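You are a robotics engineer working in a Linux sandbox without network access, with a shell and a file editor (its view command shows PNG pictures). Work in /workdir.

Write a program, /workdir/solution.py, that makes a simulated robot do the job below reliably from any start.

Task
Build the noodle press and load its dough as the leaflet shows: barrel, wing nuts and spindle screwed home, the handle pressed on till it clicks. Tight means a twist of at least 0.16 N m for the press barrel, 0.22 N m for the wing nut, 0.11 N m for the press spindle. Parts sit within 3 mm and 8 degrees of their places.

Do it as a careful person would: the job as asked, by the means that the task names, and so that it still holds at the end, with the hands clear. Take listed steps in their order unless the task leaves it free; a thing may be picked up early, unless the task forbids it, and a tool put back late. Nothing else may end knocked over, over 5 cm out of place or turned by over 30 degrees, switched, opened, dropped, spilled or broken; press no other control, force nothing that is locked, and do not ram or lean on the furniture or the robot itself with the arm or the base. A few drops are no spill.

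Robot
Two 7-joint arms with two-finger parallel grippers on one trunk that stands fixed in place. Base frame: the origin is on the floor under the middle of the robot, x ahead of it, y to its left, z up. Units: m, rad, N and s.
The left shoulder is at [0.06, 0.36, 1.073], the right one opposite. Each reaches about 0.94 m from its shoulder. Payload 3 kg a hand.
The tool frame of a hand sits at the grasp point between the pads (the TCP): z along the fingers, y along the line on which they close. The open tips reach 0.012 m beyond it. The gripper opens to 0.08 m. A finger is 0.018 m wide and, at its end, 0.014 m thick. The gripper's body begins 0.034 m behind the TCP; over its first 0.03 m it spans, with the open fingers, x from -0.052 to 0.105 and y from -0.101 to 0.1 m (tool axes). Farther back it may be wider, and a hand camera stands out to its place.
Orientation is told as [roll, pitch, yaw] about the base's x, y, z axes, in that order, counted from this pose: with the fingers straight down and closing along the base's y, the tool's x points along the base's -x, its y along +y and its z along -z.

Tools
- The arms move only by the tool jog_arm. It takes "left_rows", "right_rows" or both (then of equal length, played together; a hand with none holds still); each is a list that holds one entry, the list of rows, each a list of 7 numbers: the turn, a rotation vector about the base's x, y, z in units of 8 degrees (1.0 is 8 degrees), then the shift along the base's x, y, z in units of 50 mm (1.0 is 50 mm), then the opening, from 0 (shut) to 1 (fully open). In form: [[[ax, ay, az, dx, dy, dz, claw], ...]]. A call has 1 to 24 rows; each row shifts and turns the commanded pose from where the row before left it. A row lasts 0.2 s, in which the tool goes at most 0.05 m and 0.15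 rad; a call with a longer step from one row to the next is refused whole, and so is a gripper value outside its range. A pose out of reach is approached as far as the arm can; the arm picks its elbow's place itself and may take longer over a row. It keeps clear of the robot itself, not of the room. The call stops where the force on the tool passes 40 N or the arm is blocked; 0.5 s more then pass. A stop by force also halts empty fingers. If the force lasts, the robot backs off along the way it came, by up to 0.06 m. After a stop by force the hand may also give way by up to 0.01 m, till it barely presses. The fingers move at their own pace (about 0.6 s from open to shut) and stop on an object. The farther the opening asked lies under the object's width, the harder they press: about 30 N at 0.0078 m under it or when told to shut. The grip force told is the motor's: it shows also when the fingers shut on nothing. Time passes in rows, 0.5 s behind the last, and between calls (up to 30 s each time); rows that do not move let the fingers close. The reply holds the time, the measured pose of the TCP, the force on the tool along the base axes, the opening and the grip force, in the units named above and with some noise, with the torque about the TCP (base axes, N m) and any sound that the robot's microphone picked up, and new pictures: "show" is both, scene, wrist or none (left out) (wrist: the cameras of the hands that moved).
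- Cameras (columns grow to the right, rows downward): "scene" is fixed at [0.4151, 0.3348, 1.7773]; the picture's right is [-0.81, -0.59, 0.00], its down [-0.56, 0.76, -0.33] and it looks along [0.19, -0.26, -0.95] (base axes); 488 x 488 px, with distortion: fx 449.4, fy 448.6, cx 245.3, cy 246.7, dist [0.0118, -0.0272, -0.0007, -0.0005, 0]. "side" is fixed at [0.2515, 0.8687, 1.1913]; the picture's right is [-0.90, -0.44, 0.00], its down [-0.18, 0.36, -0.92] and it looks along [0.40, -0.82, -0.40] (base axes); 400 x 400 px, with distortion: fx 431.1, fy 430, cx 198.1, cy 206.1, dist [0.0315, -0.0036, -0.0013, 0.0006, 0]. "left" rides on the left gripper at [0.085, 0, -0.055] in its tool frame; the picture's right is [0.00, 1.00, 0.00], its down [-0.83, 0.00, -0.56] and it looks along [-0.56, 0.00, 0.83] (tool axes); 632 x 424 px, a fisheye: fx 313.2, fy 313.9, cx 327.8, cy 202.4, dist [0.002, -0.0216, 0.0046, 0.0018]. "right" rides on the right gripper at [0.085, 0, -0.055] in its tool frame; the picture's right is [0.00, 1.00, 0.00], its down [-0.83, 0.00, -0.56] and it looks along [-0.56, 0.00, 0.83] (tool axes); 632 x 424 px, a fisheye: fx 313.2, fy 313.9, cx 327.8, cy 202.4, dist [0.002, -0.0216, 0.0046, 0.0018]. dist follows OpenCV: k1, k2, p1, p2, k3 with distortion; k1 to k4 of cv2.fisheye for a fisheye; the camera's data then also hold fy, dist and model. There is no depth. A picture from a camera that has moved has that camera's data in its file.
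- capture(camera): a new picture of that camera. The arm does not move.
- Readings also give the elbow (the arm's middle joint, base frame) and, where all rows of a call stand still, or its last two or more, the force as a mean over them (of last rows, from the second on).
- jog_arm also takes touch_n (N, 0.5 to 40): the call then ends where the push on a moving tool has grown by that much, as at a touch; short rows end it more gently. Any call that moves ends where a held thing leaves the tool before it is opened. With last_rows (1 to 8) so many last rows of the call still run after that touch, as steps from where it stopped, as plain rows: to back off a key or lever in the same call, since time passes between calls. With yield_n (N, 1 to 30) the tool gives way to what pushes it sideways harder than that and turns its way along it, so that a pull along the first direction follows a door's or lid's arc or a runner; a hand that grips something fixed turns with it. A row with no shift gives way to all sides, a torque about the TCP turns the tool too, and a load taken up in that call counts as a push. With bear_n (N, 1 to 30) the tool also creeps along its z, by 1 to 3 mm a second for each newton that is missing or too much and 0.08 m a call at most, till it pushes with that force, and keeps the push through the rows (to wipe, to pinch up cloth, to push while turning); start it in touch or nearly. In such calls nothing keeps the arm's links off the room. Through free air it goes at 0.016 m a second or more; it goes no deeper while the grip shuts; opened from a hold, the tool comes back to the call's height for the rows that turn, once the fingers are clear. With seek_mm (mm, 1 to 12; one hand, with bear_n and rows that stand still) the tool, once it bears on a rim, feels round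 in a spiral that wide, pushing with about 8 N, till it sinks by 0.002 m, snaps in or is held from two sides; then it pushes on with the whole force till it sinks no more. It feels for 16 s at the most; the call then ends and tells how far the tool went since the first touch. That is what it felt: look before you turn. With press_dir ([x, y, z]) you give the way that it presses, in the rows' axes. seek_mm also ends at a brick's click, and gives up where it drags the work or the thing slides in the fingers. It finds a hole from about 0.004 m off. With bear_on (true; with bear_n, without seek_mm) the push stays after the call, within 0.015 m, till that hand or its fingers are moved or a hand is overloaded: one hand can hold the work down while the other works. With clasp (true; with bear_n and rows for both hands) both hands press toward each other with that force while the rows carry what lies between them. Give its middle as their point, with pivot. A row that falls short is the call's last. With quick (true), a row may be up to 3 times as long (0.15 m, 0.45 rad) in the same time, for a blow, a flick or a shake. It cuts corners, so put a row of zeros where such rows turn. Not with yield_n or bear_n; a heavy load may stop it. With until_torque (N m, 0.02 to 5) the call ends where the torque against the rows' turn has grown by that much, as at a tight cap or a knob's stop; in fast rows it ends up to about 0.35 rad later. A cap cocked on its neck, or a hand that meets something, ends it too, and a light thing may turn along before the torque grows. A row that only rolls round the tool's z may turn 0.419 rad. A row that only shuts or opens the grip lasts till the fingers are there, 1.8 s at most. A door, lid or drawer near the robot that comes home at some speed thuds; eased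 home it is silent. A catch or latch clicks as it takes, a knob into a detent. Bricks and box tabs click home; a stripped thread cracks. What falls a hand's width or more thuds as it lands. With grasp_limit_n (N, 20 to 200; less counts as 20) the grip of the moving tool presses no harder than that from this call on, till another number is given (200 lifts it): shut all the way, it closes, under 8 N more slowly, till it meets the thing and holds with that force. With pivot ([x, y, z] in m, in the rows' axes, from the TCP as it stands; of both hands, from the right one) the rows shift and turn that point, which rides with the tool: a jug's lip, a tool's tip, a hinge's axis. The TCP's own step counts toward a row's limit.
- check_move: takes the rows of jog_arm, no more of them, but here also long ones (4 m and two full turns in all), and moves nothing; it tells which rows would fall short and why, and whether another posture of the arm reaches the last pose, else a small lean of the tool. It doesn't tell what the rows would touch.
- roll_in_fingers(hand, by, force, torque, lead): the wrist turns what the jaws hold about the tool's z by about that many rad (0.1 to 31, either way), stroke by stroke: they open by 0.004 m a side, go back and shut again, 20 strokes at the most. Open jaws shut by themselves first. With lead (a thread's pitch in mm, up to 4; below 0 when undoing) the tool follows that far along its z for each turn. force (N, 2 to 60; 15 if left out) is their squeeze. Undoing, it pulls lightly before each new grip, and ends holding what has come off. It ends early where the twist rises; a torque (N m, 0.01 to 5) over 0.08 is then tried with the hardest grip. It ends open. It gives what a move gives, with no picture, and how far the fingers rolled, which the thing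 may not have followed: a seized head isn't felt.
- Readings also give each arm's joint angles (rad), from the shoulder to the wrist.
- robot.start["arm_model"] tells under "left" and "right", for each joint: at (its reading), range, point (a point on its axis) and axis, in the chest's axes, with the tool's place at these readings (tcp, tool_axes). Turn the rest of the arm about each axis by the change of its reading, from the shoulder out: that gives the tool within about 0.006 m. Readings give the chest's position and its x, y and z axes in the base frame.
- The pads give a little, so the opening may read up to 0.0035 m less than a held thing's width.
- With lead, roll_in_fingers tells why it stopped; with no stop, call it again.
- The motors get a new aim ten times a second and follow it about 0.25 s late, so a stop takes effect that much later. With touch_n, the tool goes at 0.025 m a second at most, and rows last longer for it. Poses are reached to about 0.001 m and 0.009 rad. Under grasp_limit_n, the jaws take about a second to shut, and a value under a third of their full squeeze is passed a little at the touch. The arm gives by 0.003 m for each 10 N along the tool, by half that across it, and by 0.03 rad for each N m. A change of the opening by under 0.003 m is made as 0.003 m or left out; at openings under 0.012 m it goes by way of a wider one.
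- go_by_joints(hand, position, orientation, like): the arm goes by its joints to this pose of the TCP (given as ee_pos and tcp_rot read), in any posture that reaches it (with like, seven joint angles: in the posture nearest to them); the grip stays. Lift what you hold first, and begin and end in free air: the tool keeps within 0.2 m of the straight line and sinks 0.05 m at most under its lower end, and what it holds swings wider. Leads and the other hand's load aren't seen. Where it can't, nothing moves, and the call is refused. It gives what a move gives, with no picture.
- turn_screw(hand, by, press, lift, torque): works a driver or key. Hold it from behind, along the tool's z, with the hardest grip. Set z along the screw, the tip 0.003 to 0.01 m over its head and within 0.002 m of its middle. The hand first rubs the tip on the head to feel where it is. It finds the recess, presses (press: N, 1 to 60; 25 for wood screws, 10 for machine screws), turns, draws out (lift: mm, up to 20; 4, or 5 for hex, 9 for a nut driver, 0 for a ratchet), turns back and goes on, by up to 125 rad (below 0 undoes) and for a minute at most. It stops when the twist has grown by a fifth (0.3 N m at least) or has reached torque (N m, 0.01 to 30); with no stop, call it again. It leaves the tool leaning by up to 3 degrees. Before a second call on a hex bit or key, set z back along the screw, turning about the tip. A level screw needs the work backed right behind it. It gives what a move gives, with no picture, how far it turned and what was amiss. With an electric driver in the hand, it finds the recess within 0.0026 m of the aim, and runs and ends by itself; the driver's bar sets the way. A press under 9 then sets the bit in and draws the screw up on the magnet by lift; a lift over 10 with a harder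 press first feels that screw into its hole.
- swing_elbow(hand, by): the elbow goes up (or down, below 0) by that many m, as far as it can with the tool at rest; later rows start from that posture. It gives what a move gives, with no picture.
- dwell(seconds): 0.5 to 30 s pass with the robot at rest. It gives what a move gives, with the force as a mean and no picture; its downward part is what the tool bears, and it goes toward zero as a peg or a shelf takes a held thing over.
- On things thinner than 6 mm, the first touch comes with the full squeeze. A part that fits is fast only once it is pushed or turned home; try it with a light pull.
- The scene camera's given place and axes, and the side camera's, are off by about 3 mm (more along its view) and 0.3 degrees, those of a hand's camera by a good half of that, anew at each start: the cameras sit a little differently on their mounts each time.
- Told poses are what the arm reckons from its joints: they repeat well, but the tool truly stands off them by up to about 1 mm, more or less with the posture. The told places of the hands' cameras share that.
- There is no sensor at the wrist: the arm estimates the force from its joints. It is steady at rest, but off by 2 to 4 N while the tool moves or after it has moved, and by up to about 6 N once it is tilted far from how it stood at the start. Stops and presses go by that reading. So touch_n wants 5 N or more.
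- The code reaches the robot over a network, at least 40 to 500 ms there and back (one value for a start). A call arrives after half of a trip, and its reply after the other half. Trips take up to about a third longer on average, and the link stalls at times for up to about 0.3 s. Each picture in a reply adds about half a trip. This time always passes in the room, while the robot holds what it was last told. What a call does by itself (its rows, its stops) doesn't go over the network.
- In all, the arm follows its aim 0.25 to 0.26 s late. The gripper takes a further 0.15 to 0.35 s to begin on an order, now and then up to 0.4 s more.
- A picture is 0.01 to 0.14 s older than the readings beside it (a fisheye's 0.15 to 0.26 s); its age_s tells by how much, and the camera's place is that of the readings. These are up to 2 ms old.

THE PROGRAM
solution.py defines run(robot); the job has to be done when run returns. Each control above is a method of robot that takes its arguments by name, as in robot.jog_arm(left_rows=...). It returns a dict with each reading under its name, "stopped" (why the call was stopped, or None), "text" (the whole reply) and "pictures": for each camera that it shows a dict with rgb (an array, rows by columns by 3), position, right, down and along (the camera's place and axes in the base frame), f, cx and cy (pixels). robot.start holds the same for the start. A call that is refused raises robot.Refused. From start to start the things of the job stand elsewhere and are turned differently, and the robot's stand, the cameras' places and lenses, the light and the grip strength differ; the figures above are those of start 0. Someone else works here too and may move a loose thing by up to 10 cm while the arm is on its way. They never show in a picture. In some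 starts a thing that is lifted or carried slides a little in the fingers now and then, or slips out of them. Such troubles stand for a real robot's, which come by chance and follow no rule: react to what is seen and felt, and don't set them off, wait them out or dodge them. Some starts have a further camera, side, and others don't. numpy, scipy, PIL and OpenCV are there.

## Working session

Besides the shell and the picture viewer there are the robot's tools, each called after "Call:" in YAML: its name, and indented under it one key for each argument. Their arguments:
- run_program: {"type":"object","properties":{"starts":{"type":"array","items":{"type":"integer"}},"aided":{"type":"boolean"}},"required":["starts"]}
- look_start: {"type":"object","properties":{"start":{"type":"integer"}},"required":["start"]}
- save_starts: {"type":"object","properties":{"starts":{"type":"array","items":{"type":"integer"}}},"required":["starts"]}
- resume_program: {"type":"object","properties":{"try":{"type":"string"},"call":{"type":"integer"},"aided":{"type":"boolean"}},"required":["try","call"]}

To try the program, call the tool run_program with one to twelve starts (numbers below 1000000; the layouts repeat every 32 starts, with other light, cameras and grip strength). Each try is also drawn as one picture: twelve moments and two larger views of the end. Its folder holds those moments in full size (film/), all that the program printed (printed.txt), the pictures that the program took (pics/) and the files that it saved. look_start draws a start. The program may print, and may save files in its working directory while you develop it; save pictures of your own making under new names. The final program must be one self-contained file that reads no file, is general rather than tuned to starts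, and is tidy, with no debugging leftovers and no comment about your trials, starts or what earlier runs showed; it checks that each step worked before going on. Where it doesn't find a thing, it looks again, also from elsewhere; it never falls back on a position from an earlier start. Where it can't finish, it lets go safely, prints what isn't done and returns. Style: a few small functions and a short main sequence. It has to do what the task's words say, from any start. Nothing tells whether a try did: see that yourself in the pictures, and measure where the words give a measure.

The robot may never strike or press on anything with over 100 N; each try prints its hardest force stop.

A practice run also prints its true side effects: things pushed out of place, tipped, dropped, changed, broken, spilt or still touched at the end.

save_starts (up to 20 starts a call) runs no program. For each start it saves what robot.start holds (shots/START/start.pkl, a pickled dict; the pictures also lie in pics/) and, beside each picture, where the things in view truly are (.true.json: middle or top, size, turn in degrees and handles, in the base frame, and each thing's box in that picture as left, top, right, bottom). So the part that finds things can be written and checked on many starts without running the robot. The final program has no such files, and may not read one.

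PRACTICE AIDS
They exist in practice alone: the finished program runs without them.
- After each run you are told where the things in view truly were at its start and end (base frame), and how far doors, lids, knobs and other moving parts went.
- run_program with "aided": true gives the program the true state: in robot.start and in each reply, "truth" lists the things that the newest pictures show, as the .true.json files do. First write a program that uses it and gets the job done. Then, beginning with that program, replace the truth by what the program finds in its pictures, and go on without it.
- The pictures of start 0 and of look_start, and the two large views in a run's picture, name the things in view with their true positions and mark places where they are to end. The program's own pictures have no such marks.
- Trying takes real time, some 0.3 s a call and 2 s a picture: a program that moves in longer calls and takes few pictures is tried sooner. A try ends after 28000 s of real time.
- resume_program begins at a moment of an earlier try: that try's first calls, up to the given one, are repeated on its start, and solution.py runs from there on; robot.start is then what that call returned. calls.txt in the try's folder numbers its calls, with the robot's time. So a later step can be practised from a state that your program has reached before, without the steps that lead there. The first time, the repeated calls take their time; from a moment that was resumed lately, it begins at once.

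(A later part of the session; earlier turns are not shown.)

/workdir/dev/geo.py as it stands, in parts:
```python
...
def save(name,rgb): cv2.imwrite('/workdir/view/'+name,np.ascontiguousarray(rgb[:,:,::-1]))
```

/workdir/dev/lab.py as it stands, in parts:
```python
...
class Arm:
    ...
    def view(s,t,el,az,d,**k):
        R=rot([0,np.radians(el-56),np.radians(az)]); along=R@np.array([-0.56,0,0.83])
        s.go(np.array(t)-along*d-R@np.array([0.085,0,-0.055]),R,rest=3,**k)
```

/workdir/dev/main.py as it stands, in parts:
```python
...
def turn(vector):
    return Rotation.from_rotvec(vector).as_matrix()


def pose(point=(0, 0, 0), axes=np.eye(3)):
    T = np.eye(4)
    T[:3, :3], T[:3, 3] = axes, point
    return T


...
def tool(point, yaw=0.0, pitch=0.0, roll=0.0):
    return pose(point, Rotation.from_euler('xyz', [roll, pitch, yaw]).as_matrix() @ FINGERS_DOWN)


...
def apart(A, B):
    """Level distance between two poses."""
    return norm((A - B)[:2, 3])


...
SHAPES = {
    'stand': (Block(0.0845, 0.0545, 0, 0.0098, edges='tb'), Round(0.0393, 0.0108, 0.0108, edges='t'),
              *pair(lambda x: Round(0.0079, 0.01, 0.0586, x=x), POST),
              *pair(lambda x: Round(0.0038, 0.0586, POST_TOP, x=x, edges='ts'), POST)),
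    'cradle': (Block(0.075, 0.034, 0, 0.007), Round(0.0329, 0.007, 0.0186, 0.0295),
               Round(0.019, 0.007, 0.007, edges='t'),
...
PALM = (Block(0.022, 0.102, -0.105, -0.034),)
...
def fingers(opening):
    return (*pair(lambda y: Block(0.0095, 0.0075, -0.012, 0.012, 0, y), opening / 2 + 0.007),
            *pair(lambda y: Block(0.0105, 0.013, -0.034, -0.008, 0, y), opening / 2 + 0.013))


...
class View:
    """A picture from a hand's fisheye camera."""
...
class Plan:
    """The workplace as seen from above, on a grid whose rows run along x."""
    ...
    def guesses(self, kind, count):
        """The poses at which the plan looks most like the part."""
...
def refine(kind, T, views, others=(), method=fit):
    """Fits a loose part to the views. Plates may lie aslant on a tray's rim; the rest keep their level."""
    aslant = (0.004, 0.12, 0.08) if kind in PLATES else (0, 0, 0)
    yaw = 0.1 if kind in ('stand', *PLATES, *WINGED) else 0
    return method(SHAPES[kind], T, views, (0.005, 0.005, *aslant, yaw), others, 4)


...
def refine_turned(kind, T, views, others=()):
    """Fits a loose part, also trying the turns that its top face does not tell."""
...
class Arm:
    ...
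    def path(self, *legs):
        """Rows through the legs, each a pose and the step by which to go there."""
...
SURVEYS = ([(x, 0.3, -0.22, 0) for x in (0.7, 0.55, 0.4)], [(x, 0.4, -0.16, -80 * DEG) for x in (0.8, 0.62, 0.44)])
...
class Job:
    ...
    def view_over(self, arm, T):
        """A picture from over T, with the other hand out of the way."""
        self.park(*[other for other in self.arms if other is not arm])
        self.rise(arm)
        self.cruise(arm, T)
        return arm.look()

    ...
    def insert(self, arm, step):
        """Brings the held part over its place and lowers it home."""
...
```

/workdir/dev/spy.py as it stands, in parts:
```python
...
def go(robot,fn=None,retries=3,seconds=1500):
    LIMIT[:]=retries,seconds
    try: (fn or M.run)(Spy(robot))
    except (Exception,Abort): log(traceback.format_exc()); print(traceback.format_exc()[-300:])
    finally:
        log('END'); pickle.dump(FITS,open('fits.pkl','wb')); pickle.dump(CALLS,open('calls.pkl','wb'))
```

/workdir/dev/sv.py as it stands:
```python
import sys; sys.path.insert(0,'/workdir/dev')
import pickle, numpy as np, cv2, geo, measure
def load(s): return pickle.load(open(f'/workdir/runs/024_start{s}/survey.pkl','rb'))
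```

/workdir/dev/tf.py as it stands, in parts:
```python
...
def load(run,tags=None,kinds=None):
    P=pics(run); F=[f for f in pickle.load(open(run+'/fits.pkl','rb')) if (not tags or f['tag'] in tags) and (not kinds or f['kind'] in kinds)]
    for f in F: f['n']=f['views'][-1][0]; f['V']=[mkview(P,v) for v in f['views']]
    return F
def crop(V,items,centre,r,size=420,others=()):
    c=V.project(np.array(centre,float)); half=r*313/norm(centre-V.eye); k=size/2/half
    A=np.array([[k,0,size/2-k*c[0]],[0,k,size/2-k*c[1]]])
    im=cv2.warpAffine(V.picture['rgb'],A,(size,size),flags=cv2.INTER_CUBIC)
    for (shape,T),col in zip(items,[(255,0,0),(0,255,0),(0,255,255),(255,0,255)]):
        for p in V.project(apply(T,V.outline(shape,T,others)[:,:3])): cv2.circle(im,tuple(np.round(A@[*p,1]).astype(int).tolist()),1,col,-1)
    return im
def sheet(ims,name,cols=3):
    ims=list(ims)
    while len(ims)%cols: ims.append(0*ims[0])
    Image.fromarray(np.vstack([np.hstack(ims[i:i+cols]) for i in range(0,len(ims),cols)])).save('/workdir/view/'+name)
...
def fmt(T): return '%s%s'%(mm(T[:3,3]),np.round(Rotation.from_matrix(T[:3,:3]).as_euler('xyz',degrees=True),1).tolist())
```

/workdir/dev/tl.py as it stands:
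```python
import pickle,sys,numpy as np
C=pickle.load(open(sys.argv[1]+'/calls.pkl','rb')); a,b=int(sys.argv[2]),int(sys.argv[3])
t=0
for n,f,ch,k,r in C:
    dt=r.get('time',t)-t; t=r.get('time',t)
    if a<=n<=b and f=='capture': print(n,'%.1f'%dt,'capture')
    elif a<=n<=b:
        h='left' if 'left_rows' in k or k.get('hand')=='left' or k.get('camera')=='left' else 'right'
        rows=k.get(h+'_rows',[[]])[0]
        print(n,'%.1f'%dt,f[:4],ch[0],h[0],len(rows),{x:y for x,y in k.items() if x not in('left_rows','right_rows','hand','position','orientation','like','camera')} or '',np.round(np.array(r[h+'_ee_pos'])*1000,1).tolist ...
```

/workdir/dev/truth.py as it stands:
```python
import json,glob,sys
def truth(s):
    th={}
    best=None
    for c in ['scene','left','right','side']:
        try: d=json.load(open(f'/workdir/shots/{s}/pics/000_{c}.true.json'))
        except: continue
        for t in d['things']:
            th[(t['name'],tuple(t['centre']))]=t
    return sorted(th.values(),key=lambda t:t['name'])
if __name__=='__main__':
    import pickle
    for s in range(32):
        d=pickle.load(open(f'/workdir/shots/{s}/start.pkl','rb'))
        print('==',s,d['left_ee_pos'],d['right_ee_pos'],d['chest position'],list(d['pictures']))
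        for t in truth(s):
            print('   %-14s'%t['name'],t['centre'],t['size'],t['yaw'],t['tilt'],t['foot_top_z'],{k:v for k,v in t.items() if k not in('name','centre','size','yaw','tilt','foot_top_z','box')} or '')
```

```bash
cd /workdir; python3 dev/tl.py runs/026_start2 96 105 | cut -c1-150; grep -E "^#(9[6-9]|10[0-4]|13[0-9]) " runs/026_start2/log.txt | grep -E "locate|close"; python3 dev/tl.py runs/026_start2 131 138 | cut -c1-150; python3 - <<'EOF'
from PIL import Image
import glob,numpy as np
F=sorted(glob.glob('/workdir/runs/026_start2/pics/*left.png')); print(len(F),F[:8])
ims=[np.array(Image.open(f).convert('RGB')) for f in [F[i] for i in (0,1,3,4)]]
Image.fromarray(np.vstack([np.hstack(ims[:2]),np.hstack(ims[2:])])).save('/workdir/view/a.png')
EOF
```

```text
96 0.0 capture
97 3.9 go_b travel l 0  [695.2, 135.5, 998.6] [0.1, -0.1, -115.0] w0.0796 g0.0 Fz -0.5 Tz 0.15 
98 0.0 capture
99 3.9 jog_ descend l 11  [695.6, 136.1, 804.2] [0.1, 0.0, -114.9] w0.0656 g0.1 Fz 0.5 Tz 0.13 
100 0.0 capture
101 4.1 jog_ pick l 11 {'touch_n': 6} [694.9, 136.0, 763.8] [-0.4, 0.1, -114.9] w0.0656 g0.1 Fz 1.7 Tz 0.12 
102 2.1 jog_ grip l 2  [694.9, 136.0, 764.0] [-0.4, 0.1, -114.9] w0.0510 g36.3 Fz 1.7 Tz 0.12 
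103 2.0 jog_ rise l 14  [695.5, 136.1, 841.6] [-0.2, 0.1, -114.9] w0.0351 g0.0 Fz 0.0 Tz 0.06 STOP
104 2.6 jog_ rise l 9  [695.2, 136.5, 998.8] [-0.3, 0.1, -114.9] w0.0000 g20.0 Fz 1.0 Tz 0.1 
105 1.8 jog_ grip l 1  [695.3, 136.5, 998.7] [-0.3, 0.1, -114.9] w0.0798 g0.0 Fz 0.9 Tz 0.1 
#98 234s r785     locate disc [695.0,136.0,753.0][0.0,0.0,0.0] 0.76
#100 238s r799     locate disc [695.1,135.9,753.0][0.0,0.0,0.0] 0.68
#102 244s r819     close True w 0.0510 g 36.3 open 0.000 z 764.0
#133 310s r1023     locate disc [694.5,137.0,753.0][0.0,0.0,0.0] 0.90
#135 314s r1033     locate disc [693.7,137.1,753.0][0.0,0.0,0.0] 0.68
#137 320s r1052     close True w 0.0512 g 37.2 open 0.000 z 764.4
131 11.4 go_b travel r 0  [420.3, -330.2, 1049.7] [0.2, -0.2, 0.0] w0.0800 g0.0 Fz 0.4 Tz -0.03 
132 2.9 go_b travel l 0  [693.4, 137.5, 998.2] [0.0, -0.2, -29.9] w0.0798 g0.0 Fz 0.9 Tz 0.09 
133 0.0 capture
134 3.8 jog_ descend l 11  [694.1, 137.5, 804.4] [0.1, 0.2, -30.0] w0.0658 g0.1 Fz 0.2 Tz 0.07 
135 0.0 capture
136 3.9 jog_ pick l 11 {'touch_n': 6} [694.3, 136.8, 764.3] [0.1, 0.2, -30.0] w0.0658 g0.1 Fz 1.6 Tz 0.18 
137 2.2 jog_ grip l 2  [694.3, 136.8, 764.4] [0.1, 0.2, -30.0] w0.0512 g37.2 Fz 1.8 Tz 0.16 
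138 3.6 jog_ rise l 14  [693.9, 137.2, 998.9] [0.1, 0.2, -30.0] w0.0512 g36.9 Fz -0.7 Tz 0.07 
46 ['/workdir/runs/026_start2/pics/000_left.png', '/workdir/runs/026_start2/pics/002_left.png', '/workdir/runs/026_start2/pics/005_left.png', '/workdir/runs/026_start2/pics/007_left.png', '/workdir/runs/026_start2/pics/018_left.png', '/workdir/runs/026_start2/pics/020_left.png', '/workdir/runs/026_start2/pics/023_left.png', '/workdir/runs/026_start2/pics/034_left.png']
```

View /workdir/view/a.png

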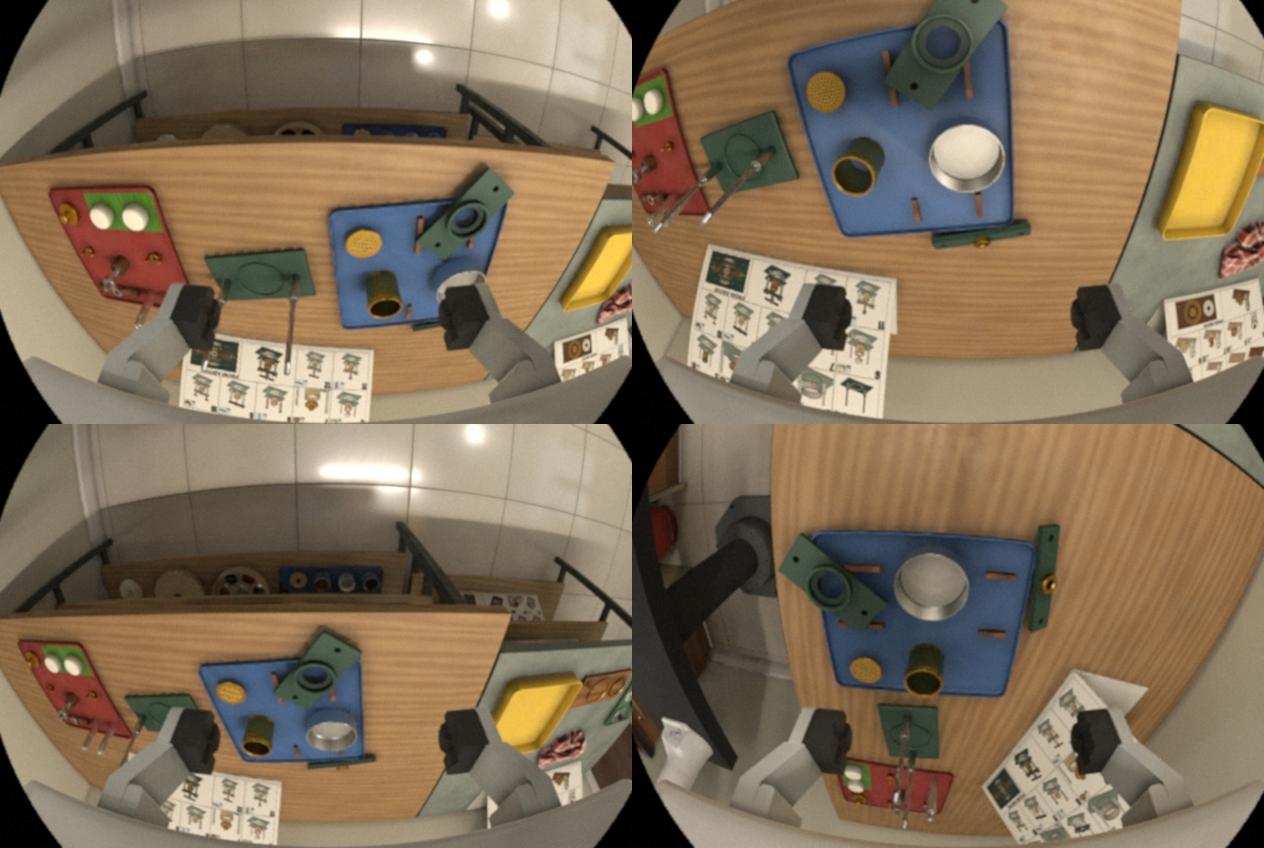

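```bash
cd /workdir; cat > dev/tsv.py <<'EOF'
"""Survey views of a run: views(run) -> list of (n, camera, View) for captures made by view_over."""
import sys; sys.path.insert(0,'/workdir/dev')
from tf import *
def views(run,a=0,b=10**6):
    C=pickle.load(open(run+'/calls.pkl','rb')); out=[]; last=None
    for n,f,ch,k,r in C:
        if f!='capture': last=r
        elif a<=n<=b:
            h=k['camera']; d=json.load(open('%s/pics/%03d_%s.json'%(run,n,h))); d['rgb']=np.array(Image.open('%s/pics/%03d_%s.png'%(run,n,h)).convert('RGB'))
            d.setdefault('f',d.get('fx')); out.append((n,h,View(d,(fingers(last[h+'_gripper_width'])+PALM,tool(last[h+'_ee_pos'],*last[h+'_tcp_rot'][::-1])),np.zeros(6))))
    return out
EOF
cat > /tmp/t3.py <<'EOF'
import sys; sys.path.insert(0,'/workdir/dev')
from tsv import *
V=[v for n,h,v in views('/workdir/runs/026_start2',0,24) if h=='left']; print(len(V))
ims=[]
for plan in (Plan(V[:3]),Plan(V[3:])):
    for look,guess in plan.guesses('bridge',5):
        vs=sorted(plan.views, key=lambda view: apart(view.pose, guess))[:2]
        if apart(guess,pose((.925,.333,0)))<.05:
            print(round(look,2),fmt(guess))
            for roll in (0,-.4,.4):
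                T,sc=refine('bridge',guess@pose(axes=turn([roll,0,0])),vs); T2,s2=refine('bridge',T,vs,(),search); print('   ',roll,fmt(T),round(sc,2),fmt(T2),round(s2,2))
                ims+=[crop(v,[(SHAPES['bridge'],T2)],[.925,.333,.755],.1,300) for v in vs[:1]]
        else: print(round(look,2),'other',fmt(guess))
if ims: sheet(ims,'a.png',3)
EOF
python3 /tmp/t3.py
```

```text
Traceback (most recent call last):
  File "/tmp/t3.py", line 3, in <module>
    V=[v for n,h,v in views('/workdir/runs/026_start2',0,24) if h=='left']; print(len(V))
                      ~~~~~^^^^^^^^^^^^^^^^^^^^^^^^^^^^^^^^^
  File "/workdir/dev/tsv.py", line 9, in views
    h=k['camera']; d=json.load(open('%s/pics/%03d_%s.json'%(run,n,h))); d['rgb']=np.array(Image.open('%s/pics/%03d_%s.png'%(run,n,h)).convert('RGB'))
                               ~~~~^^^^^^^^^^^^^^^^^^^^^^^^^^^^^^^^^^
FileNotFoundError: [Errno 2] No such file or directory: '/workdir/runs/026_start2/pics/004_left.json'
```

```bash
cd /workdir; ls runs/026_start2/pics | head -30; cat runs/026_start2/pics/002_left.json; python3 dev/tl.py runs/026_start2 1 14 | cut -c1-100; head -16 runs/026_start2/calls.txt
```

```text
000_left.json
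000_left.png
000_right.json
000_right.png
000_scene.json
000_scene.png
000_side.json
000_side.png
002_left.json
002_left.png
005_left.json
005_left.png
007_left.json
007_left.png
010_right.json
010_right.png
012_right.json
012_right.png
014_right.json
014_right.png
018_left.json
018_left.png
020_left.json
020_left.png
023_left.json
023_left.png
025_right.json
025_right.png
028_right.json
028_right.png
{"position": [0.615, 0.2993, 1.1147], "right": [0.0032, 1.0, 0.0031], "down": [0.8272, -0.0045, 0.562], "along": [0.562, 0.0008, -0.8272], "f": 313.2, "cx": 327.8, "cy": 202.4, "fy": 313.9, "dist": [0.002, -0.0216, 0.0046, 0.0018], "model": "fisheye", "age_s": 0.182}1 2.6 go_b travel l 0  [700.0, 298.5, 1060.6] [0.2, 0.0, -0.1] w0.0800 g0.0 Fz 0.4 Tz 0.06 
2 0.0 capture
3 3.2 go_b travel l 0  [550.3, 299.5, 1060.4] [0.2, 0.0, -0.1] w0.0800 g0.0 Fz 1.2 Tz 0.18 
4 0.0 capture
5 2.3 go_b travel l 0  [400.2, 300.0, 1059.5] [0.2, -0.1, -0.1] w0.0800 g0.1 Fz 1.7 Tz 0.21 
6 0.0 capture
7 3.0 go_b travel r 0  [700.6, -219.8, 1059.6] [0.0, 0.2, 0.0] w0.0800 g0.2 Fz 0.2 Tz 0.05 
8 0.0 capture
9 2.5 go_b travel r 0  [549.8, -220.3, 1059.6] [0.1, 0.1, 0.0] w0.0800 g0.0 Fz 1.0 Tz 0.09 
10 0.0 capture
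11 2.2 go_b travel r 0  [400.0, -220.2, 1060.5] [0.1, 0.0, 0.0] w0.0800 g0.1 Fz -0.8 Tz 0.14 
12 0.0 capture
13 23.3 go_b travel l 0  [800.5, 400.0, 1060.2] [-0.1, 0.1, -79.8] w0.0800 g0.1 Fz 0.1 Tz 0.18 
14 0.0 capture
1 2.6 s go_by_joints
2 2.9 s capture
3 5.8 s go_by_joints
4 6.1 s capture
5 8.1 s go_by_joints
6 8.4 s capture
7 11.1 s go_by_joints
8 11.4 s capture
9 13.6 s go_by_joints
10 13.9 s capture
11 15.8 s go_by_joints
12 16.1 s capture
13 39.1 s go_by_joints
14 39.5 s capture
15 42.1 s go_by_joints
16 42.4 s capture
```

```bash
cd /workdir; cat > dev/tsv.py <<'EOF'
"""Views of a run: views(run,a,b) -> list of (call, camera, View)."""
import sys; sys.path.insert(0,'/workdir/dev')
from tf import *
def views(run,a=0,b=10**6):
    C=pickle.load(open(run+'/calls.pkl','rb')); out=[]; last=None
    F=iter(sorted([f[:-4] for f in glob.glob(run+'/pics/*.png') if '/000_' not in f],key=lambda f:int(f.split('/')[-1].split('_')[0])))
    for n,f,ch,k,r in C:
        if f!='capture': last=r; continue
        name=next(F); h=k['camera']; assert name.endswith(h)
        if a<=n<=b:
            d=json.load(open(name+'.json')); d['rgb']=np.array(Image.open(name+'.png').convert('RGB'))
            out.append((n,h,View(d,(fingers(last[h+'_gripper_width'])+PALM,tool(last[h+'_ee_pos'],*last[h+'_tcp_rot'][::-1])),np.zeros(6))))
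    return out
EOF
python3 /tmp/t3.py
```

```text
6
0.54 other [737.2, -23.2, 742.0][0.0, 0.0, 97.5]
0.54 [924.7, 332.3, 742.0][0.0, 0.0, 97.5]
    0 [917.7, 331.3, 745.9][7.7, 0.3, 96.8] 0.45 [916.4, 331.0, 746.9][8.9, 0.1, 96.7] 0.46
    -0.4 [921.2, 331.6, 747.3][-35.0, -2.6, 98.4] 0.36 [914.2, 330.6, 755.5][-43.8, -8.1, 108.0] 0.42
    0.4 [921.0, 331.8, 749.3][31.3, -0.2, 101.4] 0.6 [920.2, 331.7, 750.2][31.7, -0.9, 102.1] 0.6
0.5 other [740.2, -44.2, 742.0][0.0, 0.0, 97.5]
0.49 other [815.2, -12.7, 742.0][0.0, 0.0, 97.5]
0.47 other [759.7, 600.8, 752.0][0.0, 0.0, 0.0]
0.56 [922.2, 332.6, 742.0][0.0, 0.0, 97.5]
    0 [923.5, 328.4, 741.4][0.2, 3.0, 97.7] 0.36 [922.9, 329.6, 742.4][11.1, 0.8, 100.8] 0.47
    -0.4 [924.1, 333.1, 743.0][-32.7, -2.2, 100.2] 0.32 [922.9, 329.7, 742.4][11.0, 0.7, 100.9] 0.47
    0.4 [918.7, 331.0, 749.4][26.8, 1.4, 97.7] 0.43 [921.6, 331.2, 747.8][30.5, -0.1, 101.2] 0.66
0.48 [919.2, 353.6, 742.0][0.0, 0.0, 97.5]
    0 [918.5, 352.0, 742.1][2.1, 0.6, 99.0] 0.29 [924.4, 348.2, 735.1][-16.0, 4.3, 97.4] 0.34
    -0.4 [923.7, 351.6, 735.8][-18.7, -1.7, 101.6] 0.34 [925.5, 343.3, 735.4][-19.0, -2.0, 101.6] 0.37
    0.4 [916.3, 354.4, 745.8][30.7, -2.3, 99.7] 0.3 [917.4, 349.7, 748.6][30.2, 0.4, 101.0] 0.38
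0.48 [926.7, 302.6, 742.0][0.0, 0.0, 97.5]
    0 [927.3, 304.4, 741.0][-0.8, 0.8, 98.8] 0.29 [928.3, 315.1, 739.6][-24.0, 5.3, 96.9] 0.36
    -0.4 [929.3, 306.6, 740.2][-23.4, 5.4, 96.5] 0.31 [931.5, 315.0, 738.0][-37.3, 8.0, 94.2] 0.37
    0.4 [926.5, 301.8, 739.4][21.5, -0.4, 96.9] 0.29 [931.5, 315.0, 737.9][-37.1, 7.9, 94.3] 0.37
0.48 other [653.7, 293.6, 752.0][0.0, 0.0, 150.0]
0.47 other [635.7, 268.1, 752.0][0.0, 0.0, 150.0]
```

```bash
cd /workdir; cat > solution.py <<'EOF'
import sys; sys.path.insert(0,'/workdir/dev')
import spy
from main import *
def look(robot):
    job=Job(robot)
    for stations in SURVEYS:
        for i,arm in enumerate(job.arms):
            for x,*ys,yaw in stations: job.view_over(arm,tool((x,ys[i],1.06),yaw))
def run(robot): spy.go(robot,look)
EOF
```

```text
(no output)
```

Call:
run_program:
  starts: [19,21,26,29,20,27,24,18]

```text
start 19: the program ran to its end; ended at 28 s after 24 calls; force stops 0; side effects: none; picture: runs/027_start19/film.png
truly, at the start (base frame, m): press stand middle [0.684, 0.06, 0.832], turned -97.0 degrees; noodle bowl middle [0.608, 0.412, 0.762], turned -87.0 degrees; barrel cradle middle [0.532, 0.078, 0.749], turned 96.0 degrees; noodle disc middle [0.515, 0.243, 0.755], turned -87.0 degrees; press piston middle [0.5, -0.285, 0.758], turned -90.0 degrees; press bridge middle [0.752, 0.272, 0.76], turned 80.0 degrees; dough lump middle [0.5, -0.117, 0.756], turned -90.0 degrees; spacer tube middle [0.695, -0.11, 0.789], turned -90.0 degrees; dough lump middle [0.5, -0.192, 0.756], turned -90.0 degrees; spacer tube middle [0.695, -0.165, 0.789], turned -90.0 degrees; press barrel middle [0.61, 0.277, 0.774], turned -87.0 degrees; wing nut middle [0.59, -0.115, 0.754], turned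 -90.0 degrees; wing nut middle [0.59, -0.28, 0.754], turned -90.0 degrees; press spindle middle [0.615, -0.205, 0.782], turned -90.0 degrees; press handle middle [0.695, -0.255, 0.753], turned -90.0 degrees; red tray middle [0.595, -0.2, 0.755], turned -90.0 degrees
truly, at the end (base frame, m): press stand middle [0.684, 0.06, 0.832], turned -97.0 degrees; noodle bowl middle [0.608, 0.412, 0.762], turned -87.0 degrees; barrel cradle middle [0.532, 0.078, 0.749], turned 96.0 degrees; noodle disc middle [0.515, 0.243, 0.755], turned -87.0 degrees; press piston middle [0.5, -0.285, 0.758], turned -90.0 degrees; press bridge middle [0.752, 0.272, 0.76], turned 80.0 degrees; dough lump middle [0.5, -0.117, 0.756], turned -90.0 degrees; spacer tube middle [0.695, -0.11, 0.789], turned -90.0 degrees; dough lump middle [0.5, -0.192, 0.756], turned -90.0 degrees; spacer tube middle [0.695, -0.165, 0.789], turned -90.0 degrees; press barrel middle [0.61, 0.277, 0.774], turned -87.0 degrees; wing nut middle [0.59, -0.115, 0.754], turned -90.0 degrees; wing nut middle [0.59, -0.28, 0.754], turned -90.0 degrees; press spindle middle [0.615, -0.205, 0.782], turned -90.0 degrees; press handle middle [0.695, -0.255, 0.753], turned -90.0 degrees; red tray middle [0.595, -0.2, 0.755], turned -90.0 degrees

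start 21: the program ran to its end; ended at 36 s after 26 calls; force stops 0; side effects: none; picture: runs/027_start21/film.png
truly, at the start (base frame, m): press stand middle [0.526, 0.055, 0.832], turned -80.0 degrees; noodle bowl middle [0.544, 0.407, 0.762], turned -102.0 degrees; barrel cradle middle [0.412, 0.389, 0.762], turned -124.0 degrees; noodle disc middle [0.41, 0.268, 0.755], turned -102.0 degrees; press piston middle [0.4, -0.285, 0.758], turned -90.0 degrees; press bridge middle [0.459, 0.196, 0.755], turned -12.0 degrees; dough lump middle [0.4, -0.117, 0.756], turned -90.0 degrees; spacer tube middle [0.595, -0.11, 0.789], turned -90.0 degrees; dough lump middle [0.4, -0.192, 0.756], turned -90.0 degrees; spacer tube middle [0.595, -0.165, 0.789], turned -90.0 degrees; press barrel middle [0.511, 0.276, 0.774], turned -102.0 degrees; wing nut middle [0.49, -0.115, 0.754], turned -90.0 degrees; wing nut middle [0.49, -0.28, 0.754], turned -90.0 degrees; press spindle middle [0.515, -0.205, 0.782], turned -90.0 degrees; press handle middle [0.595, -0.255, 0.753], turned -90.0 degrees; red tray middle [0.495, -0.2, 0.755], turned -90.0 degrees
truly, at the end (base frame, m): press stand middle [0.526, 0.055, 0.832], turned -80.0 degrees; noodle bowl middle [0.544, 0.407, 0.762], turned -102.0 degrees; barrel cradle middle [0.412, 0.389, 0.762], turned -124.0 degrees; noodle disc middle [0.41, 0.268, 0.755], turned -102.0 degrees; press piston middle [0.4, -0.285, 0.758], turned -90.0 degrees; press bridge middle [0.459, 0.196, 0.755], turned -12.0 degrees; dough lump middle [0.4, -0.117, 0.756], turned -90.0 degrees; spacer tube middle [0.595, -0.11, 0.789], turned -90.0 degrees; dough lump middle [0.4, -0.192, 0.756], turned -90.0 degrees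; spacer tube middle [0.595, -0.165, 0.789], turned -90.0 degrees; press barrel middle [0.511, 0.276, 0.774], turned -102.0 degrees; wing nut middle [0.49, -0.115, 0.754], turned -90.0 degrees; wing nut middle [0.49, -0.28, 0.754], turned -90.0 degrees; press spindle middle [0.515, -0.205, 0.782], turned -90.0 degrees; press handle middle [0.595, -0.255, 0.753], turned -90.0 degrees; red tray middle [0.495, -0.2, 0.755], turned -90.0 degrees

start 26: the program ran to its end; ended at 26 s after 24 calls; force stops 0; side effects: none; picture: runs/027_start26/film.png
truly, at the start (base frame, m): press stand middle [0.651, 0.06, 0.832], turned -110.0 degrees; noodle bowl middle [0.638, 0.418, 0.762], turned -93.0 degrees; barrel cradle middle [0.533, 0.387, 0.762], turned -93.0 degrees; noodle disc middle [0.528, 0.259, 0.755], turned -93.0 degrees; press piston middle [0.5, -0.285, 0.758], turned -90.0 degrees; press bridge middle [0.78, 0.424, 0.755], turned -92.0 degrees; dough lump middle [0.5, -0.117, 0.756], turned -90.0 degrees; spacer tube middle [0.695, -0.11, 0.789], turned -90.0 degrees; dough lump middle [0.5, -0.192, 0.756], turned -90.0 degrees; spacer tube middle [0.695, -0.165, 0.789], turned -90.0 degrees; press barrel middle [0.626, 0.283, 0.774], turned -93.0 degrees; wing nut middle [0.59, -0.115, 0.754], turned -90.0 degrees; wing nut middle [0.59, -0.28, 0.754], turned -90.0 degrees; press spindle middle [0.615, -0.205, 0.782], turned -90.0 degrees; press handle middle [0.695, -0.255, 0.753], turned -90.0 degrees; blue tray middle [0.617, 0.343, 0.746], turned -93.0 degrees
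truly, at the end (base frame, m): press stand middle [0.651, 0.06, 0.832], turned -110.0 degrees; noodle bowl middle [0.638, 0.418, 0.762], turned -93.0 degrees; barrel cradle middle [0.533, 0.387, 0.762], turned -93.0 degrees; noodle disc middle [0.528, 0.259, 0.755], turned -93.0 degrees; press piston middle [0.5, -0.285, 0.758], turned -90.0 degrees; press bridge middle [0.78, 0.424, 0.755], turned -92.0 degrees; dough lump middle [0.5, -0.117, 0.756], turned -90.0 degrees; spacer tube middle [0.695, -0.11, 0.789], turned -90.0 degrees; dough lump middle [0.5, -0.192, 0.756], turned -90.0 degrees; spacer tube middle [0.695, -0.165, 0.789], turned -90.0 degrees; press barrel middle [0.626, 0.283, 0.774], turned -93.0 degrees; wing nut middle [0.59, -0.115, 0.754], turned -90.0 degrees; wing nut middle [0.59, -0.28, 0.754], turned -90.0 degrees; press spindle middle [0.615, -0.205, 0.782], turned -90.0 degrees; press handle middle [0.695, -0.255, 0.753], turned -90.0 degrees; red tray middle [0.595, -0.2, 0.755], turned -90.0 degrees

start 29: the program ran to its end; ended at 32 s after 24 calls; force stops 0; side effects: none; picture: runs/027_start29/film.png
truly, at the start (base frame, m): press stand middle [0.633, 0.069, 0.832], turned -70.0 degrees; noodle bowl middle [0.597, 0.419, 0.762], turned -81.0 degrees; barrel cradle middle [0.501, 0.369, 0.762], turned -81.0 degrees; noodle disc middle [0.52, 0.243, 0.755], turned -81.0 degrees; press piston middle [0.5, -0.285, 0.758], turned -90.0 degrees; press bridge middle [0.734, 0.435, 0.758], turned 93.0 degrees; dough lump middle [0.5, -0.117, 0.756], turned -90.0 degrees; spacer tube middle [0.695, -0.11, 0.789], turned -90.0 degrees; dough lump middle [0.5, -0.192, 0.756], turned -90.0 degrees;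 spacer tube middle [0.695, -0.165, 0.789], turned -90.0 degrees; press barrel middle [0.611, 0.285, 0.774], turned -81.0 degrees; wing nut middle [0.59, -0.115, 0.754], turned -90.0 degrees; wing nut middle [0.59, -0.28, 0.754], turned -90.0 degrees; press spindle middle [0.615, -0.205, 0.782], turned -90.0 degrees; press handle middle [0.695, -0.255, 0.753], turned -90.0 degrees; red tray middle [0.595, -0.2, 0.755], turned -90.0 degrees
truly, at the end (base frame, m): press stand middle [0.633, 0.069, 0.832], turned -70.0 degrees; noodle bowl middle [0.597, 0.419, 0.762], turned -81.0 degrees; barrel cradle middle [0.501, 0.369, 0.762], turned -81.0 degrees; noodle disc middle [0.52, 0.243, 0.755], turned -81.0 degrees; press piston middle [0.5, -0.285, 0.758], turned -90.0 degrees; press bridge middle [0.734, 0.435, 0.758], turned 93.0 degrees; dough lump middle [0.5, -0.117, 0.756], turned -90.0 degrees; spacer tube middle [0.695, -0.11, 0.789], turned -90.0 degrees; dough lump middle [0.5, -0.192, 0.756], turned -90.0 degrees; spacer tube middle [0.695, -0.165, 0.789], turned -90.0 degrees; press barrel middle [0.611, 0.285, 0.774], turned -81.0 degrees; wing nut middle [0.59, -0.115, 0.754], turned -90.0 degrees; wing nut middle [0.59, -0.28, 0.754], turned -90.0 degrees; press spindle middle [0.615, -0.205, 0.782], turned -90.0 degrees; press handle middle [0.695, -0.255, 0.753], turned -90.0 degrees; blue tray middle [0.591, 0.342, 0.746], turned -81.0 degrees

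start 20: the program ran to its end; ended at 33 s after 25 calls; force stops 0; side effects: none; picture: runs/027_start20/film.png
truly, at the start (base frame, m): press stand middle [0.681, 0.074, 0.832], turned -98.0 degrees; noodle bowl middle [0.684, 0.419, 0.762], turned -87.0 degrees; barrel cradle middle [0.582, 0.379, 0.762], turned -87.0 degrees; noodle disc middle [0.588, 0.251, 0.755], turned -87.0 degrees; press piston middle [0.55, -0.285, 0.758], turned -90.0 degrees; press bridge middle [0.82, 0.421, 0.76], turned 69.0 degrees; dough lump middle [0.55, -0.117, 0.756], turned -90.0 degrees; spacer tube middle [0.745, -0.11, 0.789], turned -90.0 degrees; dough lump middle [0.55, -0.192, 0.756], turned -90.0 degrees; spacer tube middle [0.745, -0.165, 0.789], turned -90.0 degrees; press barrel middle [0.684, 0.283, 0.774], turned -87.0 degrees; wing nut middle [0.64, -0.115, 0.754], turned -90.0 degrees; wing nut middle [0.64, -0.28, 0.754], turned -90.0 degrees; press spindle middle [0.665, -0.205, 0.782], turned -90.0 degrees; press handle middle [0.745, -0.255, 0.753], turned -90.0 degrees; red tray middle [0.645, -0.2, 0.755], turned -90.0 degrees
truly, at the end (base frame, m): press stand middle [0.681, 0.074, 0.832], turned -98.0 degrees; noodle bowl middle [0.684, 0.419, 0.762], turned -87.0 degrees; barrel cradle middle [0.582, 0.379, 0.762], turned -87.0 degrees; noodle disc middle [0.588, 0.251, 0.755], turned -87.0 degrees; press piston middle [0.55, -0.285, 0.758], turned -90.0 degrees; press bridge middle [0.82, 0.421, 0.76], turned 69.0 degrees; dough lump middle [0.55, -0.117, 0.756], turned -90.0 degrees; spacer tube middle [0.745, -0.11, 0.789], turned -90.0 degrees; dough lump middle [0.55, -0.192, 0.756], turned -90.0 degrees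; spacer tube middle [0.745, -0.165, 0.789], turned -90.0 degrees; press barrel middle [0.684, 0.283, 0.774], turned -87.0 degrees; wing nut middle [0.64, -0.115, 0.754], turned -90.0 degrees; wing nut middle [0.64, -0.28, 0.754], turned -90.0 degrees; press spindle middle [0.665, -0.205, 0.782], turned -90.0 degrees; press handle middle [0.745, -0.255, 0.753], turned -90.0 degrees; red tray middle [0.645, -0.2, 0.755], turned -90.0 degrees

start 27: the program ran to its end; ended at 30 s after 25 calls; force stops 0; side effects: none; picture: runs/027_start27/film.png
truly, at the start (base frame, m): press stand middle [0.675, 0.051, 0.832], turned -88.0 degrees; noodle bowl middle [0.632, 0.388, 0.762], turned -97.0 degrees; barrel cradle middle [0.456, 0.43, 0.759], turned 86.0 degrees; noodle disc middle [0.51, 0.239, 0.755], turned -97.0 degrees; press piston middle [0.5, -0.285, 0.758], turned -90.0 degrees; press bridge middle [0.749, 0.413, 0.762], turned -88.0 degrees; dough lump middle [0.5, -0.117, 0.756], turned -90.0 degrees; spacer tube middle [0.695, -0.11, 0.789], turned -90.0 degrees; dough lump middle [0.5, -0.192, 0.756], turned -90.0 degrees; spacer tube middle [0.695, -0.165, 0.789], turned -90.0 degrees; press barrel middle [0.609, 0.255, 0.774], turned -97.0 degrees; wing nut middle [0.59, -0.115, 0.754], turned -90.0 degrees; wing nut middle [0.59, -0.28, 0.754], turned -90.0 degrees; press spindle middle [0.615, -0.205, 0.782], turned -90.0 degrees; press handle middle [0.695, -0.255, 0.753], turned -90.0 degrees; red tray middle [0.595, -0.2, 0.755], turned -90.0 degrees
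truly, at the end (base frame, m): press stand middle [0.675, 0.051, 0.832], turned -88.0 degrees; noodle bowl middle [0.632, 0.388, 0.762], turned -97.0 degrees; barrel cradle middle [0.456, 0.43, 0.759], turned 86.0 degrees; noodle disc middle [0.51, 0.239, 0.755], turned -97.0 degrees; press piston middle [0.5, -0.285, 0.758], turned -90.0 degrees; press bridge middle [0.749, 0.413, 0.762], turned -88.0 degrees; dough lump middle [0.5, -0.117, 0.756], turned -90.0 degrees; spacer tube middle [0.695, -0.11, 0.789], turned -90.0 degrees; dough lump middle [0.5, -0.192, 0.756], turned -90.0 degrees; spacer tube middle [0.695, -0.165, 0.789], turned -90.0 degrees; press barrel middle [0.609, 0.255, 0.774], turned -97.0 degrees; wing nut middle [0.59, -0.115, 0.754], turned -90.0 degrees; wing nut middle [0.59, -0.28, 0.754], turned -90.0 degrees; press spindle middle [0.615, -0.205, 0.782], turned -90.0 degrees; press handle middle [0.695, -0.255, 0.753], turned -90.0 degrees; red tray middle [0.595, -0.2, 0.755], turned -90.0 degrees

start 24: the program ran to its end; ended at 37 s after 26 calls; force stops 0; side effects: none; picture: runs/027_start24/film.png
truly, at the start (base frame, m): press stand middle [0.768, 0.073, 0.832], turned -99.0 degrees; noodle bowl middle [0.716, 0.416, 0.762], turned -91.0 degrees; barrel cradle middle [0.561, 0.385, 0.762], turned 72.0 degrees; noodle disc middle [0.611, 0.254, 0.755], turned -91.0 degrees; press piston middle [0.6, -0.285, 0.758], turned -90.0 degrees; press bridge middle [0.862, 0.444, 0.759], turned -39.0 degrees; dough lump middle [0.6, -0.117, 0.756], turned -90.0 degrees; spacer tube middle [0.795, -0.11, 0.789], turned -90.0 degrees; dough lump middle [0.6, -0.192, 0.756], turned -90.0 degrees; spacer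 tube middle [0.795, -0.165, 0.789], turned -90.0 degrees; press barrel middle [0.708, 0.281, 0.774], turned -91.0 degrees; wing nut middle [0.69, -0.115, 0.754], turned -90.0 degrees; wing nut middle [0.69, -0.28, 0.754], turned -90.0 degrees; press spindle middle [0.715, -0.205, 0.782], turned -90.0 degrees; press handle middle [0.795, -0.255, 0.753], turned -90.0 degrees; red tray middle [0.695, -0.2, 0.755], turned -90.0 degrees
truly, at the end (base frame, m): press stand middle [0.768, 0.073, 0.832], turned -99.0 degrees; noodle bowl middle [0.716, 0.416, 0.762], turned -91.0 degrees; barrel cradle middle [0.561, 0.385, 0.762], turned 72.0 degrees; noodle disc middle [0.611, 0.254, 0.755], turned -91.0 degrees; press piston middle [0.6, -0.285, 0.758], turned -90.0 degrees; press bridge middle [0.862, 0.444, 0.759], turned -39.0 degrees; dough lump middle [0.6, -0.117, 0.756], turned -90.0 degrees; spacer tube middle [0.795, -0.11, 0.789], turned -90.0 degrees; dough lump middle [0.6, -0.192, 0.756], turned -90.0 degrees; spacer tube middle [0.795, -0.165, 0.789], turned -90.0 degrees; press barrel middle [0.708, 0.281, 0.774], turned -91.0 degrees; wing nut middle [0.69, -0.115, 0.754], turned -90.0 degrees; wing nut middle [0.69, -0.28, 0.754], turned -90.0 degrees; press spindle middle [0.715, -0.205, 0.782], turned -90.0 degrees; press handle middle [0.795, -0.255, 0.753], turned -90.0 degrees; red tray middle [0.695, -0.2, 0.755], turned -90.0 degrees

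start 18: the program ran to its end; ended at 30 s after 24 calls; force stops 0; side effects: none; picture: runs/027_start18/film.png
truly, at the start (base frame, m): press stand middle [0.741, 0.051, 0.832], turned -71.0 degrees; noodle bowl middle [0.723, 0.426, 0.762], turned -95.0 degrees; barrel cradle middle [0.592, 0.474, 0.762], turned 66.0 degrees; noodle disc middle [0.605, 0.274, 0.755], turned -95.0 degrees; press piston middle [0.598, -0.283, 0.758], turned -91.0 degrees; press bridge middle [0.866, 0.447, 0.76], turned 176.0 degrees; dough lump middle [0.601, -0.115, 0.756], turned -91.0 degrees; spacer tube middle [0.796, -0.111, 0.789], turned -91.0 degrees; dough lump middle [0.6, -0.19, 0.756], turned -91.0 degrees; spacer tube middle [0.795, -0.166, 0.789], turned -91.0 degrees; press barrel middle [0.704, 0.292, 0.774], turned -95.0 degrees; wing nut middle [0.691, -0.114, 0.754], turned -91.0 degrees; wing nut middle [0.688, -0.279, 0.754], turned -91.0 degrees; press spindle middle [0.714, -0.205, 0.782], turned -91.0 degrees; press handle middle [0.794, -0.256, 0.753], turned -91.0 degrees; red tray middle [0.694, -0.199, 0.755], turned -91.0 degrees
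truly, at the end (base frame, m): press stand middle [0.741, 0.051, 0.832], turned -71.0 degrees; noodle bowl middle [0.723, 0.426, 0.762], turned -95.0 degrees; barrel cradle middle [0.592, 0.474, 0.762], turned 66.0 degrees; noodle disc middle [0.605, 0.274, 0.755], turned -95.0 degrees; press piston middle [0.598, -0.283, 0.758], turned -91.0 degrees; press bridge middle [0.866, 0.447, 0.76], turned 176.0 degrees; dough lump middle [0.601, -0.115, 0.756], turned -91.0 degrees; spacer tube middle [0.796, -0.111, 0.789], turned -91.0 degrees; dough lump middle [0.6, -0.19, 0.756], turned -91.0 degrees; spacer tube middle [0.795, -0.166, 0.789], turned -91.0 degrees; press barrel middle [0.704, 0.292, 0.774], turned -95.0 degrees; wing nut middle [0.691, -0.114, 0.754], turned -91.0 degrees; wing nut middle [0.688, -0.279, 0.754], turned -91.0 degrees; press spindle middle [0.714, -0.205, 0.782], turned -91.0 degrees; press handle middle [0.794, -0.256, 0.753], turned -91.0 degrees; red tray middle [0.694, -0.199, 0.755], turned -91.0 degrees
```

```bash
cd /workdir; cat > /tmp/t4.py <<'EOF'
import sys; sys.path.insert(0,'/workdir/dev')
from tsv import *
from truth import truth
import sv
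def plans(run,s):
    if run=='024': 
        V=[View(p,(fingers(w)+PALM,n),np.zeros(6)) for p,n,w in sv.load(s)]; return [Plan(V[0::2])]
    V=[v for n,h,v in views('/workdir/runs/%s_start%d'%(run,s),0,26) if h=='left']; return [Plan(V[:3]),Plan(V[3:6])]
jobs=[('026',2)]+[('027',s) for s in (19,21,26,29,20,27,24,18)]+[('024',s) for s in (0,3,7,9)]
for run,s in jobs[int(sys.argv[1])::2]:
    TR={t['name']:t for t in truth(s)}; out='%d'%s
    for plan in plans(run,s):
      for kind,name in (('bridge','press bridge'),('cradle','barrel cradle')):
        good=junk=(0,0)
        for look,guess in plan.guesses(kind,5):
            if min(apart(guess,pose(t['centre'])) for k,t in TR.items() if k!=name and 'tray' not in k)<.025: continue
            vs=sorted(plan.views, key=lambda view: apart(view.pose, guess))[:2]
            T,sc=refine_turned(kind,guess,vs); T,s2=refine(kind,T,vs)
            r=(round(look,2),round(sc,2),round(s2,2))
            if apart(T,pose(TR[name]['centre']))<.008: good=max(good,r,key=sum)
            else: junk=max(junk,r,key=sum)
        out+=' | %s t%d %s junk %s'%(kind[:2],TR[name]['tilt'],good,junk)
    print(out,flush=True)
EOF
python3 /tmp/t4.py 0 > /tmp/o0 & python3 /tmp/t4.py 1 > /tmp/o1; wait; cat /tmp/o0 /tmp/o1 | sed 's/, /,/g'
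```

```text
2 | br t30 (0.54,0.6,0.6) junk (0.47,0.44,0.43) | cr t0 (0.72,0.67,0.67) junk (0.49,0.27,0.25) | br t30 (0.56,0.43,0.43) junk (0.48,0.34,0.32) | cr t0 (0.73,0.59,0.59) junk (0.45,0.26,0.26)
21 | br t31 (0.68,0.67,0.68) junk (0.56,0.41,0.48) | cr t0 (0.69,0.71,0.71) junk (0.47,0.28,0.31) | br t31 (0.46,0.62,0.62) junk (0.42,0.48,0.48) | cr t0 (0.68,0.7,0.7) junk (0.42,0.3,0.29)
29 | br t25 (0.65,0.78,0.78) junk (0.61,0.37,0.36) | cr t0 (0.88,0.79,0.79) junk (0.56,0.34,0.34) | br t25 (0.73,0.79,0.79) junk (0.53,0.4,0.41) | cr t0 (0.89,0.75,0.75) junk (0.54,0.42,0.4)
27 | br t0 (0.8,0.75,0.75) junk (0.55,0.42,0.42) | cr t14 (0.78,0.71,0.71) junk (0.52,0.34,0.26) | br t0 (0.7,0.66,0.66) junk (0.47,0.4,0.39) | cr t14 (0.69,0.67,0.67) junk (0.45,0.25,0.28)
18 | br t9 (0.65,0.55,0.68) junk (0.56,0.41,0.39) | cr t0 (0.83,0.64,0.64) junk (0.46,0.34,0.34) | br t9 (0.64,0.73,0.74) junk (0.47,0.38,0.4) | cr t0 (0.81,0.75,0.75) junk (0.47,0.32,0.32)
3 | br t13 (0.7,0.71,0.72) junk (0.58,0.29,0.3) | cr t0 (0.77,0.76,0.75) junk (0.48,0.29,0.28)
9 | br t0 (0.82,0.76,0.76) junk (0.6,0.42,0.42) | cr t0 (0.92,0.73,0.73) junk (0.55,0.32,0.32)
19 | br t20 (0.73,0.69,0.69) junk (0.63,0.38,0.38) | cr t0 (0.89,0.78,0.78) junk (0.53,0.39,0.41) | br t20 (0.67,0.69,0.7) junk (0.54,0.39,0.43) | cr t0 (0.68,0.73,0.73) junk (0.48,0.39,0.39)
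26 | br t29 (0.5,0.69,0.69) junk (0.59,0.37,0.37) | cr t0 (0.88,0.79,0.78) junk (0.53,0.38,0.38) | br t29 (0.66,0.74,0.73) junk (0.5,0.4,0.4) | cr t0 (0.82,0.76,0.76) junk (0.54,0.36,0.36)
20 | br t15 (0.55,0.74,0.74) junk (0.49,0.41,0.42) | cr t0 (0.77,0.7,0.7) junk (0.48,0.31,0.32) | br t15 (0.61,0.76,0.76) junk (0.5,0.26,0.26) | cr t0 (0.79,0.7,0.7) junk (0.52,0.35,0.35)
24 | br t9 (0.79,0.82,0.82) junk (0.56,0.46,0.46) | cr t0 (0.88,0.78,0.79) junk (0,0) | br t9 (0.72,0.77,0.77) junk (0.52,0.44,0.44) | cr t0 (0.86,0.81,0.81) junk (0.52,0.34,0.36)
0 | br t14 (0.79,0.78,0.77) junk (0.52,0.51,0.54) | cr t7 (0.76,0.77,0.77) junk (0.45,0.27,0.26)
7 | br t7 (0.74,0.76,0.76) junk (0.61,0.37,0.24) | cr t0 (0.85,0.81,0.81) junk (0.52,0.31,0.31)
```

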